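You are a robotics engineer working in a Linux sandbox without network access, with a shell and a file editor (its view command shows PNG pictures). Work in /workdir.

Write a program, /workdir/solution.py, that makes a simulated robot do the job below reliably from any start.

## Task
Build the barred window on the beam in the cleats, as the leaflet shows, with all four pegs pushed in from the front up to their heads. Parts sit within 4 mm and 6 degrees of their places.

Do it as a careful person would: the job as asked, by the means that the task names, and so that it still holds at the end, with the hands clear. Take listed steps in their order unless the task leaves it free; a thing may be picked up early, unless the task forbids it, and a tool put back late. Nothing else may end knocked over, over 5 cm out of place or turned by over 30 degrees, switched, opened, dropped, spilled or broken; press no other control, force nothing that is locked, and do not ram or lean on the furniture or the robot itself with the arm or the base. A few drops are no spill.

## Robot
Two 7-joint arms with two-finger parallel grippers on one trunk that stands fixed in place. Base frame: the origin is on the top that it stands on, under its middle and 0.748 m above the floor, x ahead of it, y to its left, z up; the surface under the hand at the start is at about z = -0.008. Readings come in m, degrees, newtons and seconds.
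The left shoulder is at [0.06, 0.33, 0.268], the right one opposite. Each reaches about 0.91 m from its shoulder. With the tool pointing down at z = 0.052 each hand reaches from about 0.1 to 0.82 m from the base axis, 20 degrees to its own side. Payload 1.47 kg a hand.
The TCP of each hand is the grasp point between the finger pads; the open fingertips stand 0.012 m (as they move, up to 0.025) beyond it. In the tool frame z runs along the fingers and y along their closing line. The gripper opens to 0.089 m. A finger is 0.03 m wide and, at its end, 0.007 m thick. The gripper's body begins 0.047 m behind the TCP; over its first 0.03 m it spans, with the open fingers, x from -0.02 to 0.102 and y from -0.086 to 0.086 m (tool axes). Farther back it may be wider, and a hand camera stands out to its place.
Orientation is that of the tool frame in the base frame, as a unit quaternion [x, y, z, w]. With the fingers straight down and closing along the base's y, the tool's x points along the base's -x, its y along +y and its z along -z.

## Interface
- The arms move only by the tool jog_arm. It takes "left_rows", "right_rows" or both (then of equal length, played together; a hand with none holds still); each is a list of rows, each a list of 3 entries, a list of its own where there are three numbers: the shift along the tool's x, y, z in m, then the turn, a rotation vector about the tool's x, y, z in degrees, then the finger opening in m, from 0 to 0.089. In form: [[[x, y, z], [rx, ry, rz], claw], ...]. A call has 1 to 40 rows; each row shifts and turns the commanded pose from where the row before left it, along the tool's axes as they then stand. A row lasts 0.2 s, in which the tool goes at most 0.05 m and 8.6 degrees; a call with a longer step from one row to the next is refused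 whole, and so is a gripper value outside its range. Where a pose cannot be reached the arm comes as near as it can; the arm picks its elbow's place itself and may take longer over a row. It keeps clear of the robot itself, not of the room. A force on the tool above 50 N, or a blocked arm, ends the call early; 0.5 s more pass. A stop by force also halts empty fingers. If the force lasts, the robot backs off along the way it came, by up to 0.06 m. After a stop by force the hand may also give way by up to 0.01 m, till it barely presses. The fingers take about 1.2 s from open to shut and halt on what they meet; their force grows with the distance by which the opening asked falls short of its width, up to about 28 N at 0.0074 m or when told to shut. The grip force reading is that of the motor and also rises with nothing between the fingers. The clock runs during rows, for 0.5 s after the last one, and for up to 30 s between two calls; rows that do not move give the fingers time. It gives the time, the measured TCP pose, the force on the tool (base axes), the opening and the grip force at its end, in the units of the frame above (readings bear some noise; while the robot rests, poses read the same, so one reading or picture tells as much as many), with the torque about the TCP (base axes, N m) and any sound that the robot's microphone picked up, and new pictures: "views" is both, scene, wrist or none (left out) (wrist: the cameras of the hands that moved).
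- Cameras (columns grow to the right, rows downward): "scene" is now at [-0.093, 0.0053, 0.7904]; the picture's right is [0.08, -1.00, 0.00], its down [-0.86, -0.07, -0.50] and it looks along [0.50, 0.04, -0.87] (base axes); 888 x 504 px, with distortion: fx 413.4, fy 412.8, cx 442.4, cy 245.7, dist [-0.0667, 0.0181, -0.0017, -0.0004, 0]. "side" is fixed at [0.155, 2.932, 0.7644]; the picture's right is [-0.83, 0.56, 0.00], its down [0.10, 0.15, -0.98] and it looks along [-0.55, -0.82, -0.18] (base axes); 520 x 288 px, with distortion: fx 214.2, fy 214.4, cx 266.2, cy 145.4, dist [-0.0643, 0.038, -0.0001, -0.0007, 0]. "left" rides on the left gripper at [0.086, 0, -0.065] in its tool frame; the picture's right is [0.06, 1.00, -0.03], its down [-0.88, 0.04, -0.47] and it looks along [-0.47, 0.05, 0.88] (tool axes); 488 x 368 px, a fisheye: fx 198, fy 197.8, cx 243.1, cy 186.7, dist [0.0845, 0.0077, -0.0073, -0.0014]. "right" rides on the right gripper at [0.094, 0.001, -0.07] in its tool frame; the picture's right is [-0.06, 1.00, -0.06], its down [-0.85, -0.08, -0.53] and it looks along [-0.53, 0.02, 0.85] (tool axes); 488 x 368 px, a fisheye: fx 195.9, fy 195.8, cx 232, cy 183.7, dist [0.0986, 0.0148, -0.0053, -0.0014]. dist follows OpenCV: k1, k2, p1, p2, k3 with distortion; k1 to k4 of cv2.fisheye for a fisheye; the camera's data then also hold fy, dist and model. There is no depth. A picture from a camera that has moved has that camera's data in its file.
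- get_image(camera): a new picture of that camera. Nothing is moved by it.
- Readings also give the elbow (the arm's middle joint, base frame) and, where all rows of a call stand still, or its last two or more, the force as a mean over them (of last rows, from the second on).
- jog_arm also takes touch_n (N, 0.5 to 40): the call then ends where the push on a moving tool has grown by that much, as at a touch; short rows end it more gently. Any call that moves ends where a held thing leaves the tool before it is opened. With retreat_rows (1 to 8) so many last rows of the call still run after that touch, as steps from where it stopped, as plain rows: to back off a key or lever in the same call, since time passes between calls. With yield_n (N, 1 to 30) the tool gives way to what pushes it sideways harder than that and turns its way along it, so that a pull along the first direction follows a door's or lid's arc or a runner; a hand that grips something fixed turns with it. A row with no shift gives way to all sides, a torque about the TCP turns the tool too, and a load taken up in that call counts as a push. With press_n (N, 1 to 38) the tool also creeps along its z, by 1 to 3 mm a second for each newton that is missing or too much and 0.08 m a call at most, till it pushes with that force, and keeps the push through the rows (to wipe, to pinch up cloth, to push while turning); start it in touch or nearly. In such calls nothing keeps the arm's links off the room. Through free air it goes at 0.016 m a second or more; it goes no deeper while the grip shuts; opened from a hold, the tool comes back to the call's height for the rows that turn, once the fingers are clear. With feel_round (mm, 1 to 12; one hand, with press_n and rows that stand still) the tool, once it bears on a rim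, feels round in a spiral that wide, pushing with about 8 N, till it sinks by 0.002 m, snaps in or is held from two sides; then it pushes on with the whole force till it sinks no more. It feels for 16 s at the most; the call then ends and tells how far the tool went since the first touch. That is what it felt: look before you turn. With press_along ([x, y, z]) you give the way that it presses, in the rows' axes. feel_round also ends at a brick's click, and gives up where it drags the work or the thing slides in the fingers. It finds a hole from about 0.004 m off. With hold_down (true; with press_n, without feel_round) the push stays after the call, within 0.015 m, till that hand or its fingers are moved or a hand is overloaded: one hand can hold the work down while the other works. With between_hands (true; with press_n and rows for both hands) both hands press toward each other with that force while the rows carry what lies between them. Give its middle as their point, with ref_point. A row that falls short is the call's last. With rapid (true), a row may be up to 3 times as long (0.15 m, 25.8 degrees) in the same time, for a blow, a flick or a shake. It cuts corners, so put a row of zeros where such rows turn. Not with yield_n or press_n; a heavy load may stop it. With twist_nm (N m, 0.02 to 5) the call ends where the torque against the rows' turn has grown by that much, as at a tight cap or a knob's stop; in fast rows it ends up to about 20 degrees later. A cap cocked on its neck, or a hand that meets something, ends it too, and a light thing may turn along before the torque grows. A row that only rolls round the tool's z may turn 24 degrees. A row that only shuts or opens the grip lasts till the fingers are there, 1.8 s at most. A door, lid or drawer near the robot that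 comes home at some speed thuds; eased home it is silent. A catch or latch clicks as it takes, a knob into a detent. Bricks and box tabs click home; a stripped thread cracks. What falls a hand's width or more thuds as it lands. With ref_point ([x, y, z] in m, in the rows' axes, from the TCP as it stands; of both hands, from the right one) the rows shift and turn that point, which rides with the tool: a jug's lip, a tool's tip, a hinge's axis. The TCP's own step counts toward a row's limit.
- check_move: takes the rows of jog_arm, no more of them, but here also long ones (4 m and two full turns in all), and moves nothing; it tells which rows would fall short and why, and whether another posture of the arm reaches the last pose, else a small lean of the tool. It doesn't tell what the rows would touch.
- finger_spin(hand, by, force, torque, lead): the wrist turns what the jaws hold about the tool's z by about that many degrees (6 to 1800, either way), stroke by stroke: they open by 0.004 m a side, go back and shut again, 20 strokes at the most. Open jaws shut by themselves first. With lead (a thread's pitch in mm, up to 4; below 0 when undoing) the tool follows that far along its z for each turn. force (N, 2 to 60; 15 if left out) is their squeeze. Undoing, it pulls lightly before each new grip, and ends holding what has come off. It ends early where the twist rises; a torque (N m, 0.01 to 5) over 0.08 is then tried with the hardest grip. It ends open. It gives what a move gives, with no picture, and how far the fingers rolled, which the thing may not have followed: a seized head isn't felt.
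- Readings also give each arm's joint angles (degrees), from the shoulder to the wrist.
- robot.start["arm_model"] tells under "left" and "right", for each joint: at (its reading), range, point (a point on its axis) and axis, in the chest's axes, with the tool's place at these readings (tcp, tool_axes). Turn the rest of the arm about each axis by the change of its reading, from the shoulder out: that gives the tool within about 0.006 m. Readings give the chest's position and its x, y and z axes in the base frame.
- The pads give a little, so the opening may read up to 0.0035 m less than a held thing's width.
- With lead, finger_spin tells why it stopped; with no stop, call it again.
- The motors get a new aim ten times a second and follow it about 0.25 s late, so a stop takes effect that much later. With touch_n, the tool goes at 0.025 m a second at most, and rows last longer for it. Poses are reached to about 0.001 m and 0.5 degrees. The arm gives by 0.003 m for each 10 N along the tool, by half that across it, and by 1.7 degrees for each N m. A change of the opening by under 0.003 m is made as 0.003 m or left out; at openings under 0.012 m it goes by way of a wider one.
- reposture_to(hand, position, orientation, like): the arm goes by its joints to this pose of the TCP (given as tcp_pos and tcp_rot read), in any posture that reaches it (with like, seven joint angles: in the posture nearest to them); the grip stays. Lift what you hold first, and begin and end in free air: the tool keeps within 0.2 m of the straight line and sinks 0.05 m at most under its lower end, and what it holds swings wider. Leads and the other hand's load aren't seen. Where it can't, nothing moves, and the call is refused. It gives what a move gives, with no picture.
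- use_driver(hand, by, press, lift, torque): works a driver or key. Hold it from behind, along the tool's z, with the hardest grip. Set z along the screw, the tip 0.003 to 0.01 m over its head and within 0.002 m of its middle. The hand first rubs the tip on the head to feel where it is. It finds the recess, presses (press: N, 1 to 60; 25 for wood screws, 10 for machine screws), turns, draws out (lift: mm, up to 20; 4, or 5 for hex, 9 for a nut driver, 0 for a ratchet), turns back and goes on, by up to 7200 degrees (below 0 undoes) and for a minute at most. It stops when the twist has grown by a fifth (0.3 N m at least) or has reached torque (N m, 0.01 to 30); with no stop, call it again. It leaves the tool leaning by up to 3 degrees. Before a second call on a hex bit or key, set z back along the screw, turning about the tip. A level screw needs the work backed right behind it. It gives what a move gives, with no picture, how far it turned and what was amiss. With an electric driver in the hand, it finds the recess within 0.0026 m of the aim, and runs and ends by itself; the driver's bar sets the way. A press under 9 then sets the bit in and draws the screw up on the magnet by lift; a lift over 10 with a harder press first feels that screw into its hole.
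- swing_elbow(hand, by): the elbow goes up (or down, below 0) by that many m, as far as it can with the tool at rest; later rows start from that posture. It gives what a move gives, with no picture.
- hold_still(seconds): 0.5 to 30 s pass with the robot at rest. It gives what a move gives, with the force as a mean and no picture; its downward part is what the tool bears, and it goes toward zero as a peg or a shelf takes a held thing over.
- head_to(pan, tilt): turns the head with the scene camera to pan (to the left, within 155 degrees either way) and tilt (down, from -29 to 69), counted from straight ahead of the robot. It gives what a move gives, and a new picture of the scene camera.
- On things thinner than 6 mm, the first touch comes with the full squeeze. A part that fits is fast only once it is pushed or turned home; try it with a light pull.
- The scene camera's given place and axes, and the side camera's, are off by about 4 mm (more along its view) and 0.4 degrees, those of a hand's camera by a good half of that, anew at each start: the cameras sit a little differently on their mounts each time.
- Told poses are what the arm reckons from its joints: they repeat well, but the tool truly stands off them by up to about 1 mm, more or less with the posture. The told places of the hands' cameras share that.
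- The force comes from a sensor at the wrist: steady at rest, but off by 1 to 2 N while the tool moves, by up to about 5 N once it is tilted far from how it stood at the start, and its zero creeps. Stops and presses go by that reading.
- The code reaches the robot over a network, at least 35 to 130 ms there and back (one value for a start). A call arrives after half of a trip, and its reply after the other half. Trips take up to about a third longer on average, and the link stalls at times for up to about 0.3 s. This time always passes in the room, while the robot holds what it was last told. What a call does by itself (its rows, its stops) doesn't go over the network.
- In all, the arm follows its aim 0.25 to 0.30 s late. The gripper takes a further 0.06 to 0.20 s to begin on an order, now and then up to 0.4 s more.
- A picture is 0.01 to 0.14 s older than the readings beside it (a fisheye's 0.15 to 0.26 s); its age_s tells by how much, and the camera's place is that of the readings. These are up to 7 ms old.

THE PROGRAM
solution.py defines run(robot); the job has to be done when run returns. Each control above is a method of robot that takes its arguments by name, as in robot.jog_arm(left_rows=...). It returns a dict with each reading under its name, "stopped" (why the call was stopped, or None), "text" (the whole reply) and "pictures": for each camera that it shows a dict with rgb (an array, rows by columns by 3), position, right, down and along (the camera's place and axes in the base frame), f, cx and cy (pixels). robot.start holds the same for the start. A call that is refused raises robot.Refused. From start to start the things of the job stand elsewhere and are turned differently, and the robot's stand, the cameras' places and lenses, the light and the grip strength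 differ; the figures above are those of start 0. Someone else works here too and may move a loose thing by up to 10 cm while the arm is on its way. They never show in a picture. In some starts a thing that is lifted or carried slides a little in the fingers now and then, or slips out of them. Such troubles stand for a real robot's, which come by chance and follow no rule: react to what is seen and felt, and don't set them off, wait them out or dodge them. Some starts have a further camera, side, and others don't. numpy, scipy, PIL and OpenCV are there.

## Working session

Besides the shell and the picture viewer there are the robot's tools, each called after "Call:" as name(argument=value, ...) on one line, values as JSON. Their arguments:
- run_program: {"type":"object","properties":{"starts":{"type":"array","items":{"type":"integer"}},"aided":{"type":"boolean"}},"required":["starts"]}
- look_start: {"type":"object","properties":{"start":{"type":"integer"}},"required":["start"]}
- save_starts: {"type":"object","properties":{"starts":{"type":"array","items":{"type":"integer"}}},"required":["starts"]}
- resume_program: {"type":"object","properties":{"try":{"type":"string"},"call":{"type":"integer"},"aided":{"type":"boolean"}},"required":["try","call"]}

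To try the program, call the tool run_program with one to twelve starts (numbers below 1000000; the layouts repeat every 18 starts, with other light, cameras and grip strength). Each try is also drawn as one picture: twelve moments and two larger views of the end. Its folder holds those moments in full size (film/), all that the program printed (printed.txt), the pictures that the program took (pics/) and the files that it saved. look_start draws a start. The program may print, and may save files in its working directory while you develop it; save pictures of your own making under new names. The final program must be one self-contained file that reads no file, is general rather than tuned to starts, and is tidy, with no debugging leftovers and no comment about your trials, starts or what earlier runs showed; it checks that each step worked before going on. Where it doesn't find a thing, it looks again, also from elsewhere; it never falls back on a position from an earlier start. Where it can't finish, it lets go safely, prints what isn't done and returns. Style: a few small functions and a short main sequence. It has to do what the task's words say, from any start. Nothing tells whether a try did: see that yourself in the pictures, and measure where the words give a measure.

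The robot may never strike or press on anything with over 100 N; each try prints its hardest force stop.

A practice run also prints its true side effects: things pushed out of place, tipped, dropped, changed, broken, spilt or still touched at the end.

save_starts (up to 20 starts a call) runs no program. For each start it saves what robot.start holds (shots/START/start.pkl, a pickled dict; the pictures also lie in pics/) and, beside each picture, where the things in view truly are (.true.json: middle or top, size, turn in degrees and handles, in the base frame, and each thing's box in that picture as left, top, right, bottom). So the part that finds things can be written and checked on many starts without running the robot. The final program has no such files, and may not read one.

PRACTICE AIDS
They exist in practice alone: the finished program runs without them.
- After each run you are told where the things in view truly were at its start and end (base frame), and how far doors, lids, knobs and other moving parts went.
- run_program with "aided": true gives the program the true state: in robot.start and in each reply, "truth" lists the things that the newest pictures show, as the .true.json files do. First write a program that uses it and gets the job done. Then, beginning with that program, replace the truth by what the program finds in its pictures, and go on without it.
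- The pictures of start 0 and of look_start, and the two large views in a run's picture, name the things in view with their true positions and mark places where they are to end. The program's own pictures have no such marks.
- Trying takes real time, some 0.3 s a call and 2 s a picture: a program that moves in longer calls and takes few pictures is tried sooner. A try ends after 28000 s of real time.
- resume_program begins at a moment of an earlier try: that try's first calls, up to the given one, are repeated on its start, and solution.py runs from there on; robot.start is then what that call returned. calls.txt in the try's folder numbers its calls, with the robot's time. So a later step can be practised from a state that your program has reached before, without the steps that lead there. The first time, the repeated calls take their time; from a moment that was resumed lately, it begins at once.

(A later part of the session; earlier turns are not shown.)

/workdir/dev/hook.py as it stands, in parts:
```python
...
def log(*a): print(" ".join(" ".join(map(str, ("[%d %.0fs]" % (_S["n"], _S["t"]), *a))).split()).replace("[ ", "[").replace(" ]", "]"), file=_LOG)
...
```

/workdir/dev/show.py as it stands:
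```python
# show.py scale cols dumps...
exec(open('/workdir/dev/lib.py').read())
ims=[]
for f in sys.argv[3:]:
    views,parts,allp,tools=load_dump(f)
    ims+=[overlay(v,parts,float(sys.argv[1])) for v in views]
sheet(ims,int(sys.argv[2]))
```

```bash
cd /workdir && python dev/show.py 1.6 2 runs/036_start109/v_0847.pkl runs/036_start116/v_0781.pkl && cp tmp/m.png tmp/m1.png; python dev/show.py 1.6 2 runs/036_start116/v_0833.pkl runs/036_start116/c_0843.pkl; grep -E "sight|SEEN|\] out" runs/036_start116/log.txt | awk '{n=substr($1,2)+0; if(n>=760&&n<=850) print}' | cut -c1-230; cat > dev/m.sh <<'E'
#!/bin/sh
# m.sh RUN FROM TO : position, force, torque
awk -v a=$2 -v b=$3 '{n=substr($1,2)+0; if(n>=a&&n<=b&&$3=="jog") print}' /workdir/runs/$1*/log.txt | sed -E "s/^\[([0-9]+) [0-9]+s\] jog (.)[a-z]* ([0-9]+).* p (\[[^]]*\]).* F (\[[^]]*\]) M (\[[^]]*\]) w ([0-9.]*).*/\1\2 \4 F\5 M\6/; s/([[ -])0\./\1./g"
E
chmod +x dev/m.sh; dev/m.sh 036_start116 782 816; dev/m.sh 036_start109 848 856
```

```text
[778 1208s] sight top beam 0.83 [] dhold [1.7 0.4 -0.6] [-0.5 0.2 0.1] drift [[-0.5 -0.3 0.3] [0.6 -1.4 0.3] [-0.4 -0.8 -0.4] [-0.3 -1. -0.3] [-0.6 -0. -0.1] [-0.2 -0.3 -0.] [-0. -0.3 -0.1] [-0.7 -0.9 0.2]]
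[781 1211s] sight top beam 0.87 [] dhold [-0.5 0.4 -0.5] [0.2 0.1 -0.] drift [[-0.1 -0.7 -0.] [0.7 -1.4 0.6] [-0.9 -1.2 -0.8] [-0.7 -1. -0.4] [-1.9 -1.8 -0.6] [-0.9 -1.7 -0.2] [-0.5 -1.7 -0.] [-0.8 -1.9 0.2]]
[814 1242s] out 15.1 of 30 goal 0 15
[830 1262s] sight top beam 0.83 [] dhold [1.6 -0.3 0.5] [-0.1 -2.4 0.] drift [[2.9 3.4 -2.1] [0.3 0.8 0.2] [-1. -0.4 -0.7] [-1. -0.8 -0.6] [-1. -0.9 -0.3] [-1.4 -1.4 -0.1] [0.8 3.1 0.1] [-0.9 -0.8 0.3]]
[833 1264s] sight top beam 0.87 [] dhold [-0.1 0.1 -0.1] [0. 0.1 -0.] drift [[0.6 -0.6 -0.6] [0.7 -1.1 0.5] [-0.7 -0.3 -0.5] [-0.3 0.1 -0.1] [-1.2 -1.2 -0.4] [-0.2 0.9 0.1] [-0.2 0.8 0.1] [-0.6 0.7 0.4]]
[837 1273s] out -0.7 of 30 goal 0 16
[843 1284s] SEEN top beam 0.95 [0.4 -0.1 -1.2] [-0.3 -0.4 0.]
782r [-.1 -2. 256.9] F[-.2 -.2 -4.1] M[.07 -.02 -.]
783r [.3 -1.8 240.1] F[.1 .5 -1.6] M[.06 -.01 -.]
784r [.1 -1.6 240.] F[.1 .8 1.7] M[.05 -.07 -.]
785r [-.5 -1.5 239.6] F[-. .4 5.9] M[.1 -.2 -.03]
786r [-. -1. 239.6] F[-. .2 8.4] M[.13 -.27 -.04]
787r [-.3 -.9 239.5] F[-.2 .4 9.6] M[.13 -.32 -.03]
788r [.2 -.7 239.6] F[-.3 .1 7.2] M[.09 -.21 -.05]
789r [1.9 -1.9 239.6] F[-1.1 .8 3.6] M[.09 -.2 -.]
790r [1.3 -3.6 239.7] F[-1.1 .9 .1] M[.12 -.2 -.04]
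791r [-1.4 -2.4 239.7] F[1. .7 -1.5] M[.06 -.13 -.01]
792r [-1.2 .5 239.6] F[.1 -1.2 -2.] M[.01 -.13 -.01]
793r [2.9 .8 239.6] F[-1.9 -.8 -1.9] M[.05 -.08 .02]
794r [3.9 -2.5 239.9] F[-1. .4 -2.] M[.11 -.1 .02]
795r [.7 -4.8 239.8] F[1. 1.2 -2.3] M[.09 .04 -.08]
796r [-3. -2.2 239.8] F[1.4 . -.2] M[.05 -.08 .01]
797r [-.5 2.8 239.] F[.1 -1.2 -2.8] M[.03 -.11 .03]
798r [-.3 2.3 237.9] F[-.5 -.6 .1] M[-.03 -.33 .05]
799r [.1 1.8 235.8] F[-1.4 -.8 2.3] M[.04 -.38 .03]
800r [-1.4 1.9 235.] F[.3 -.9 6.3] M[-. -.28 .05]
801r [-1.3 1.5 234.9] F[-.8 -.4 7.6] M[-. -.28 .06]
802r [-1.9 1.6 234.6] F[-.3 -.6 8.7] M[-.04 -.29 .07]
803r [-1.9 1.4 234.6] F[.3 -.8 10.2] M[-.01 -.24 .08]
804r [-1.8 1.5 234.8] F[. -.6 10.] M[-.04 -.27 .07]
805r [-2.1 1.4 234.6] F[.4 -.9 11.1] M[-.05 -.24 .06]
806r [-2.2 .8 234.6] F[-1. -.3 11.] M[-. -.23 .04]
807r [-2.1 1.3 234.6] F[-3.1 -.7 6.8] M[-.05 -.11 -.01]
808r [-1.8 -.2 234.5] F[-9.2 1.4 1.9] M[.07 -.12 -.09]
809r [-1.7 -. 234.5] F[-6.5 .6 4.9] M[. -.14 -.07]
810r [-2.6 1.1 234.2] F[.6 -1.1 9.7] M[-.06 -.26 .05]
811r [-2.6 1.2 234.1] F[-1.2 -1. 9.7] M[-.06 -.28 .04]
812r [-2.6 1.6 234.1] F[-2. -1.5 10.7] M[-.11 -.28 .04]
813r [-2.5 .2 234.2] F[-3.8 .3 10.1] M[-.03 -.27 -.05]
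814r [-2.5 .2 234.2] F[-3.2 .5 -.7] M[.1 .13 -.05]
815r [.6 -1.9 252.] F[-3.4 .9 -6.5] M[.17 .26 -.1]
816r [.7 -2.4 256.4] F[-3.1 .7 -5.9] M[.12 .17 -.07]
848r [.6 -.2 249.8] F[.7 .4 -4.1] M[-.06 .1 -.03]
849r [.4 -.4 233.3] F[1.3 .4 -2.8] M[-.13 .24 -.01]
850r [.6 -.3 232.8] F[1.2 -.1 .7] M[-.15 .41 -.02]
851r [.8 . 231.1] F[1.6 -.6 3.8] M[-.15 .4 -.02]
852r [.7 -.1 231.] F[3. -.5 7.5] M[-.18 .33 -.]
853r [1. -.4 231.] F[1.8 .2 8.7] M[-.16 .29 -.]
854r [1.3 -.4 230.9] F[.9 -.4 10.] M[-.17 .23 -.03]
855r [1.3 -.5 230.9] F[1.9 .1 10.1] M[-.16 .27 -.]
856r [2.4 -. 230.5] F[.1 -.7 5.6] M[-.15 .27 -.05]
```

View /workdir/tmp/m1.png

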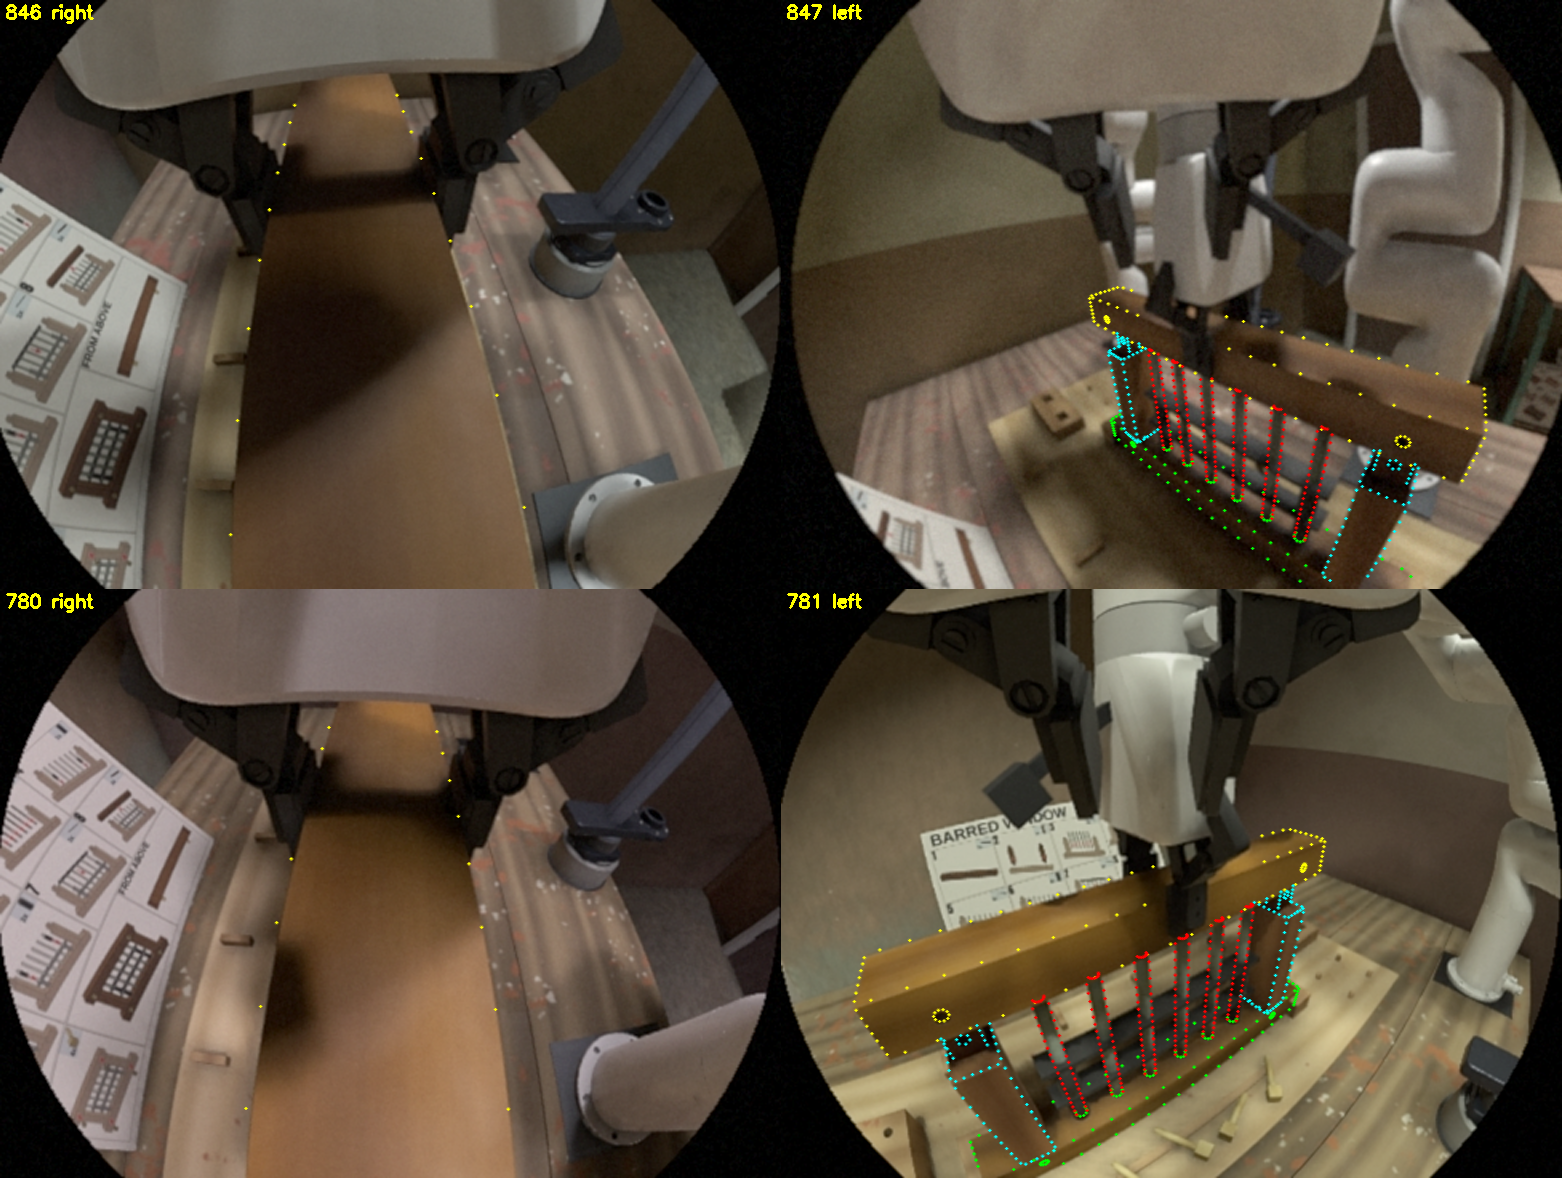

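View /workdir/tmp/m.png

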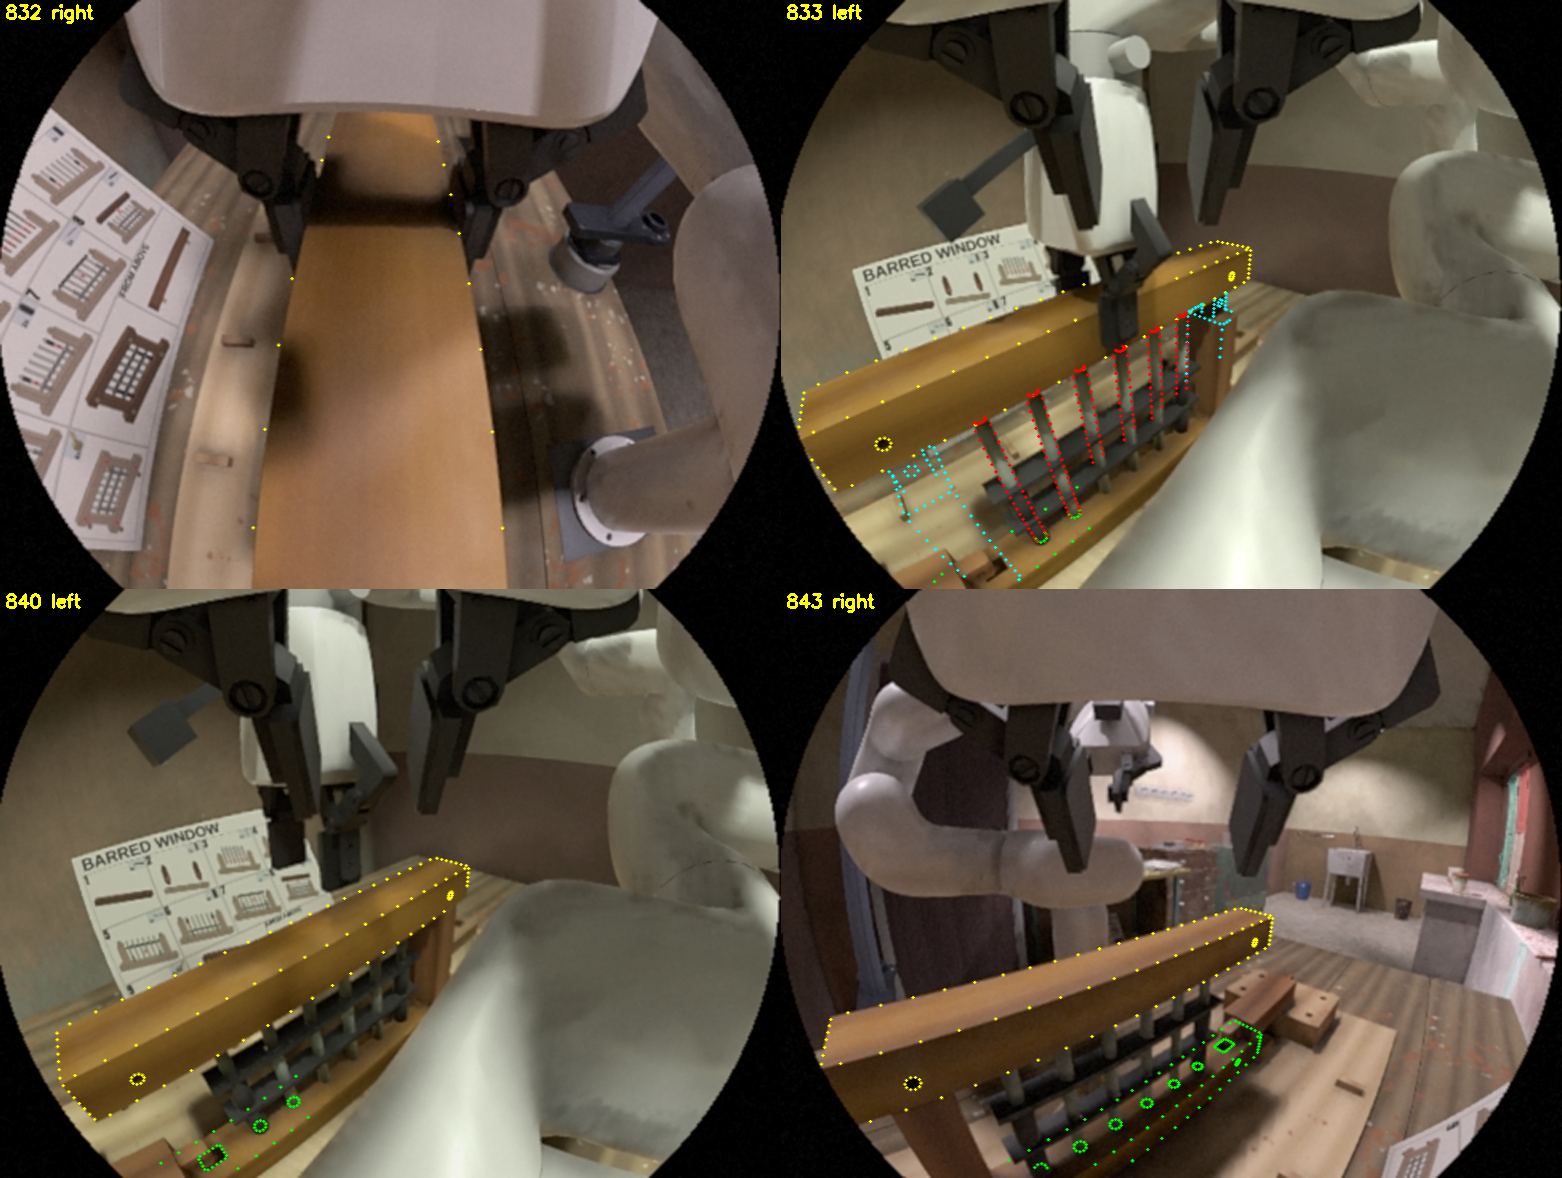

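```bash
cd /workdir && wc -l src/*.py && cat src/i_work.py
```

```text
  156 src/a_geom.py
   95 src/b_kin.py
  160 src/c_shapes.py
  253 src/d_vision.py
  152 src/e_arm.py
  259 src/f_site.py
  164 src/g_survey.py
  168 src/h_plan.py
  267 src/i_work.py
  208 src/k_main.py
 1882 total


# ---------------------------------------------------------------- handling a part

def delivery(arm, start, end, place):
    """Some postures that an arm passes on its way to a place, where it has the posture end."""
    return np.vstack([np.linspace(start, arm.chain.shifted(end, (place.entry + place.hover) * place.out), 4), end])


def take(site, plan):
    """Looks at a part once more, grips it and lifts it."""
    arm, part, up = plan.arm, plan.part, stand_off(plan.part) * Z
    onward = delivery(arm, arm.chain.shifted(plan.q_take, up), plan.q_give, plan.place)
    make_room(site, arm, np.vstack([plan.q_take, onward]))
    arm.grip(plan.grip.opening)
    travel(site, arm, pose(up) @ part.pose @ plan.take, plan.q_take)
    views = [site.view(arm)]
    log("pic"); was = part.pose
    score = confirm(part, views, site.parts(part), level(part, (3, 3, 0.5), (0.2, 0.2, 3)), reaches=FAR)
    log("take", part.kind, round(score, 2), ((part.pose - was)[:3, 3] * 1000).round(1), round(apart(was, part.pose)[1], 1)); dump(views, [part], "t")
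    if score < (0.2 if part.kind in ("peg", "bar") else 0.3):
        site.lose(part, doubted=True)
        raise Trouble(f"a {part.kind} is no longer where it was")
    arm.glide(pose(up) @ part.pose @ plan.take)
    if not arm.feel(-up, 6, 0.004):
        arm.move(shift(z=0.001) @ arm.aim)
    if apart(arm.pose, part.pose @ plan.take)[0] < 0.005:
        arm.grip(0)
    if not -0.004 < arm.opening - plan.grip.width < 0.003:
        arm.grip(plan.grip.opening)
        arm.feel(up, 10, 0.005)
        site.lose(part, doubted=True)
        raise Trouble(f"the fingers missed a {part.kind}")
    offset = (inverse(arm.pose) @ part.pose @ plan.take)[:3, 3]
    arm.load, arm.hold = part, pose(offset * (1, 0, 1)) @ inverse(plan.give)
    arm.glide(pose(up) @ arm.aim, step=0.012)


def let_go(arm, away):
    """Opens the fingers a little, draws them back and takes the hand away from its load. Gives that part."""
    part, arm.load = arm.load, None
    part.pose = arm.pose @ arm.hold
    arm.grip(min(arm.opening + LET_GO, WIDE))
    back = arm.aim @ shift(z=-0.013)
    arm.move(back, back, pose(away) @ back, step=0.012, rest=1)
    return part


def bring(site, arm, place, doubt=0.0):
    """Carries the load, as it is now held, to a little way outside a place. Gives the posture for letting go."""
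    gives, other = SPINS[arm.load.kind] @ inverse(arm.hold), site.other(arm)
    _, postures, costs = rate_gives(Space(site, arm, site.obstacles()), place, gives, arm.opening)
    costs += 0.08 * np.abs(postures - arm.q).max(-1) + RANDOM.uniform(0, doubt, costs.shape)
    for i, j in best_few(costs, postures):
        with suppress(NoWay):
            arm.hold, coming = inverse(gives[i]), delivery(arm, arm.q, postures[i, j], place)
            if ball_gaps(arm.balls(coming), other.balls(other.q[None])).min() < 0.12:
                with suppress(NoWay):
                    stand_aside(site, other, coming)
            travel(site, arm, outside(place, gives[i], place.hover), postures[i, j])
            return postures[i, j]
    raise NoWay(f"the {arm.load.kind} can't be brought to its place as it is held")


def set_down(site, arm, place):
    bring(site, arm, place)
    arm.feel(-(place.hover + 0.01) * Z, 4, 0.002)
    return let_go(arm, stand_off(arm.load) * Z)


def put_aside(site, arm):
    """Sets the load down wherever there is room for it, as flat as the hand allows."""
    tools = turn(Y, np.arange(90, 271, 2))
    rests, hands = tools @ arm.hold, tools[:, None] @ arm.hand(arm.opening + LET_GO)
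    feet = np.minimum(carry(rests, arm.load.corners)[..., 2].min(1), carry(hands, CORNERS)[..., 2].min((1, 2)) - 0.002)
    heights = carry(rests, arm.load.corners)[..., 2].mean(1) - feet + 0.005 * tools[:, 2, 2]
    for rest in rests[np.argsort(heights)[[0, 3, 8, 15, 25]], :3, :3]:
        for spot in free_spots(site, arm.load, pose(rotation=rest))[:15]:
            with suppress(NoWay):
                return site.lose(set_down(site, arm, Place(spot, leeway=0.02)))
    raise NoWay(f"there is no room to set a {arm.load.kind} down")


# ---------------------------------------------------------------- fitting a part in

def unslid(arm, holds):
    """The holds; those of a bar without any slide along it, which pictures hardly show."""
    slides = ((inverse(holds) - inverse(arm.hold)) @ shift(z=0.01))[..., 2:3, 3]
    return holds @ pose(slides * Z * (arm.load.kind == "bar"))


def possible(site, arm, holds):
    """Those of the holds in which the load is between the pads and reaches into no other part."""
    pads = shift(z=fingertip(arm.opening)) @ box((-0.014, 0.014), (-0.001, 0.001), (-0.04, 0))[None]
    loads = holds[:, None] @ arm.load.solids
    return holds[(clearance(loads, pads, 0.001) < 0) & (clearance(arm.pose @ loads, site.solids(), 0.0) > -0.004)]


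def slid_holds(site, arm, hold, views):
    """The likeliest ways in which the load may have slid or turned between the fingers."""
    holds = hold[None]
    for children, scatter in ((6000, 1), (80, 0.25), (80, 0.1)):
        steps = RANDOM.normal(0, scatter, (len(holds), children, 6)) * spread((10, 0, 13), (0, 14, 0))
        brood = (twist(steps * RANDOM.choice([0.1, 1], steps.shape)) @ holds[:, None]).reshape(-1, 4, 4)
        brood = np.vstack([hold[None], possible(site, arm, unslid(arm, brood))])
        holds = brood[np.argsort(-sum(view.scores(arm.load.edges[::2], arm.pose @ brood, 0) for view in views))]
        holds = holds[np.sort(np.unique(np.floor(holds[:, (0, 2), 3] / 0.008), axis=0, return_index=True)[1])[:25]]
    return [hold, *holds[:4]]


def play(site, part):
    """A built-in part's freedom to sway about the bottom beam."""
    foot = pose(part.centre * (1, 1, 0) + site.point(0, 0, 0.03) * Z, site.beam.pose[:3, :3])
    return foot, {"beam": spread(0, 0), "top beam": spread(1, 0.3)}.get(part.kind, spread((0.3, 0.3, 0.5), 0.5))


def fit_beside(site, part, freedom, mates, views, evidence):
    """Fits a part together with the bottom beam and its mates. Gives its support and the mates as seen."""
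    seen = [mate.moved(mate.pose) for mate in (site.beam, *mates)]
    free = [(part, *freedom)] + [(mate, *play(site, mate)) for mate in seen]
    return fit(free, views, site.parts(part, site.beam, *mates), FAR, sway=2.5, evidence=evidence)[0], seen[1:]


def sight_in(site, arm, place):
    """Sees with both hands' cameras how the load is held. Gives the seat, shifted to where its mates' tops are."""
    def trial(guess):
        load, freedom = arm.load.moved(arm.pose @ guess), (arm.pose, spread((3, 1, 3), (0.7, 4, 0.7)))
        support, mates = fit_beside(site, load, freedom, place.mates, views, evidence)
        slid = np.abs(carry(load.pose - expected.pose, load.corners)).max()
        return support - min(0.1, 8 * slid), inverse(arm.pose) @ load.pose, mates

    views, hold, expected = [site.view(arm), site.view(site.other(arm))], arm.hold, arm.load.moved(arm.pose @ arm.hold)
    evidence = in_sight(expected, views)
    for _ in range(2):
        support, hold, mates = best(map(trial, slid_holds(site, arm, hold, views)))
    mouth = shift(*place.seat[:2, 3], site.point(0, 0, 0.21)[2])
    drifts = [(mate.pose @ inverse(was.pose) @ mouth - mouth)[:3, 3] for mate, was in zip(mates, place.mates)]
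    note(site, views, [arm.load.moved(arm.pose @ hold), site.beam, *mates], arm, arm.load.moved(arm.pose @ hold), support, [], np.array(drifts or [0 * Z]))
    if support < 0.28:
        raise Trouble(f"the {arm.load.kind} can't be made out in the hand")
    arm.hold = unslid(arm, hold)
    return pose(np.mean(drifts or [0 * Z], 0)) @ place.seat


def feel_length(arm, place):
    """Finds how far a bar has slid along itself, by touching the beam beside its hole with it."""
    on_beam = place.seat @ shift(y=np.copysign(0.016, -place.seat[:3, 1] @ arm.pose[:3, 2]), z=place.entry)
    arm.glide(shift(z=place.hover) @ on_beam @ inverse(arm.hold), rest=1)
    if not arm.feel(-(place.hover + 0.03) * Z, 4, 0.002):
        log("length", round(1000 * (inverse(arm.pose @ arm.hold) @ on_beam)[2, 3], 1))
        arm.hold = arm.hold @ shift(z=(inverse(arm.pose @ arm.hold) @ on_beam)[2, 3])
    arm.glide(shift(z=0.008) @ arm.aim)


def watch(site, arm, place, posture):
    """Takes the other hand's camera to where it sees the load meet its place, across the first camera's view."""
    length = np.ptp(arm.load.corners @ place.seat[:3, :3].T @ place.out)
    points = place.mouth + np.outer((0.01, 0, place.hover, place.hover + 0.3 * length), place.out)
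    across = unit(np.cross(place.out, place.mouth - (arm.aim @ arm.mount)[:3, 3]))
    aim_camera(site, site.other(arm), points, 0.11 + 0.7 * arm.load.corners.max(), np.outer(SIDES, across) - 0.3 * Z,
               posture[None])


def line_up(site, arm, place, aside):
    """Brings the load in line with its place, or a little aside, just outside it.

    Gives the tool's pose for letting go, or None if the load has slid too far for the hand to stay where it is.
    """
    tool = place.seat @ inverse(arm.hold)
    for look in range(3):
        seat = pose(aside) @ sight_in(site, arm, place)
        if arm.load.kind == "peg":  # it may stay a little rolled
            arm.hold = arm.hold @ turn(Y, np.clip(np.degrees(rotvec(inverse(arm.pose @ arm.hold) @ seat)[1]), -4, 4))
        before, tool = tool, seat @ inverse(arm.hold)
        if np.any(np.greater(apart(before, tool), (0.015, 5))):
            return None
        if arm.load.kind == "bar" and not look:
            feel_length(arm, place)
        give, space = inverse(arm.hold), Space(site, arm, site.obstacles())
        releases, _, costs = rate_gives(space, place._replace(seat=seat), give[None], arm.opening)
        if np.isinf(costs).all():
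            return None
        goal = outside(place._replace(seat=seat), give, 0.008)
        distance, degrees = apart(arm.pose @ arm.hold, goal @ arm.hold)
        arm.glide(goal, rest=2)
        if distance < 0.004 and degrees < 2:
            break
    return pose(releases[0] * place.out) @ seat @ give


def slide_in(arm, place, goal, force):
    """Pushes the load in toward the tool's goal. Tells whether it is far enough in to be let go."""
    if apart(arm.aim, goal)[1] > 1:  # a hand that has veered comes round as the peg's tip enters
        to_go = ((arm.aim - goal) @ arm.hold)[:3, 3] @ place.out
        arm.move(pose((to_go - 0.011) * place.out) @ goal, step=0.002, touch_n=6)
    arm.push(((goal - arm.pose)[:3, 3] @ place.out - 0.001) * place.out, force,
             STRAP_TORQUE if arm.load.kind == "strap" else np.inf)
    out = out_and_aside(arm.pose @ arm.hold, place)[0]
    log("out", round(out * 1000, 1), "of", round(place.entry * 1000), "goal", round((goal @ arm.hold - place.seat)[:3, 3] @ place.out * 1000), force)
    return out < place.leeway + SLACK


def put_in(site, arm, place):
    """Carries the load to its place and fits it in under the eye of the other hand."""
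    for attempt in range(5):
        posture = bring(site, arm, place, 0.2 * attempt)
        try:
            watch(site, arm, place, posture)
        except NoWay:
            log("NO WATCHER")
            if attempt < 2:
                arm.refused = np.vstack([arm.refused, posture])
                continue
        goal = line_up(site, arm, place, np.cross(place.out, RANDOM.normal(0, 0.0004 * attempt, 3)))
        if goal is not None:
            before = arm.aim
            if slide_in(arm, place, goal, FORCES[arm.load.kind] + attempt):
                return site.lose(let_go(arm, stand_off(arm.load) * place.out))
            arm.glide(before, step=0.008)
    raise Trouble(f"a {arm.load.kind} would not go in")


def point_at(site, part, point, run_up, stroke):
    """Takes shut fingertips to where a run-up leads to a point, with room for a stroke after. Gives that arm."""
    spin, tilt, roll = grid(range(0, 360, 5), (10, 25, 35, 45, 60, 70, 76, 81, 85), range(0, 360, 90)).T
    outward = pose(rotation=Rotation.align_vectors(unit(run_up), Z)[0].as_matrix())
    turned = outward @ turn(Z, spin) @ turn(Y, 180 - tilt) @ turn(Z, roll)
    tips = carry(turned, CORNERS * (0.014, 0.006, 0) + (fingertip(0) - 0.003) * Z)
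    leading = tips @ unit(run_up) < (tips @ unit(run_up)).min(1, keepdims=True) + 1e-4
    tools, choices = pose(point - tips.mean(1, where=leading[..., None])) @ turned, []
    for arm in site.arms:
        space = Space(site, arm, site.obstacles(part))
        postures, costs = space.rate(tools, arm.hand(0), 0.001, pose(run_up) @ tools, pose(stroke) @ tools)
        costs += (tilt[:, None] / 80) ** 2 + RANDOM.uniform(0, 0.2, costs.shape)
        choices += [(costs[i, j], arm, pose(run_up) @ tools[i], postures[i, j]) for i, j in best_few(costs, postures)]
    for cost, arm, goal, posture in sorted(choices, key=lambda choice: choice[0]):
        with suppress(NoWay):
            log("PUSH", arm.name, round(cost, 1), (inverse(site.beam.pose) @ goal)[:3, (0, 2)].T.round(2))
            make_room(site, arm, posture[None])
            arm.grip(0)
            travel(site, arm, goal, posture, part.boxes())
            return arm
    raise NoWay(f"the {part.kind} can't be reached")


def press_home(site, part, place, force):
    """Pushes a part the rest of its way with the tips of shut fingers, with about that force at most."""
    face = place.seat[:3, 3] + (part.corners @ place.seat[:3, :3].T @ place.out).max() * place.out
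    run_up = ((part.centre - place.seat[:3, 3]) @ place.out + 0.012) * place.out
    arm = point_at(site, part, face, run_up, 0 * Z)
    before = arm.aim
    arm.push(-run_up - 0.016 * place.out, force)
    arm.glide(before, step=0.01)


def drag_out(site, part):
    """Drags a part away from tall things beside it, under the tips of shut fingers."""
    things, strokes = site.obstacles(part), RANDOM.uniform(0.025, 0.05) * turn(Z, np.arange(0, 360, 15))[:, :3, 0]
    heights = carry(things, CORNERS)[..., 2].max(1) - carry(part.pose, part.corners)[:, 2].min()
    moved = np.array([swept(part.cores(), stroke)[len(part.solids):] for stroke in strokes])
    room = clearance(moved, things[heights > 0.03], 0.15) + 5 * clearance(moved, things[heights > 0.003], 0.002)
    stroke = strokes[(room + RANDOM.uniform(0, 0.004, len(room))).argmax()]
    top = RANDOM.choice(carry(part.pose, part.spine(5)[1:4])) + np.ptp(part.corners, axis=0).min() / 2 * Z
    arm = point_at(site, part, top, 0.035 * Z, stroke)
    arm.feel(-0.039 * Z, 3, 0.002)
    arm.feel(stroke, 12)
    arm.glide(shift(z=0.035) @ arm.aim, step=0.012)
```

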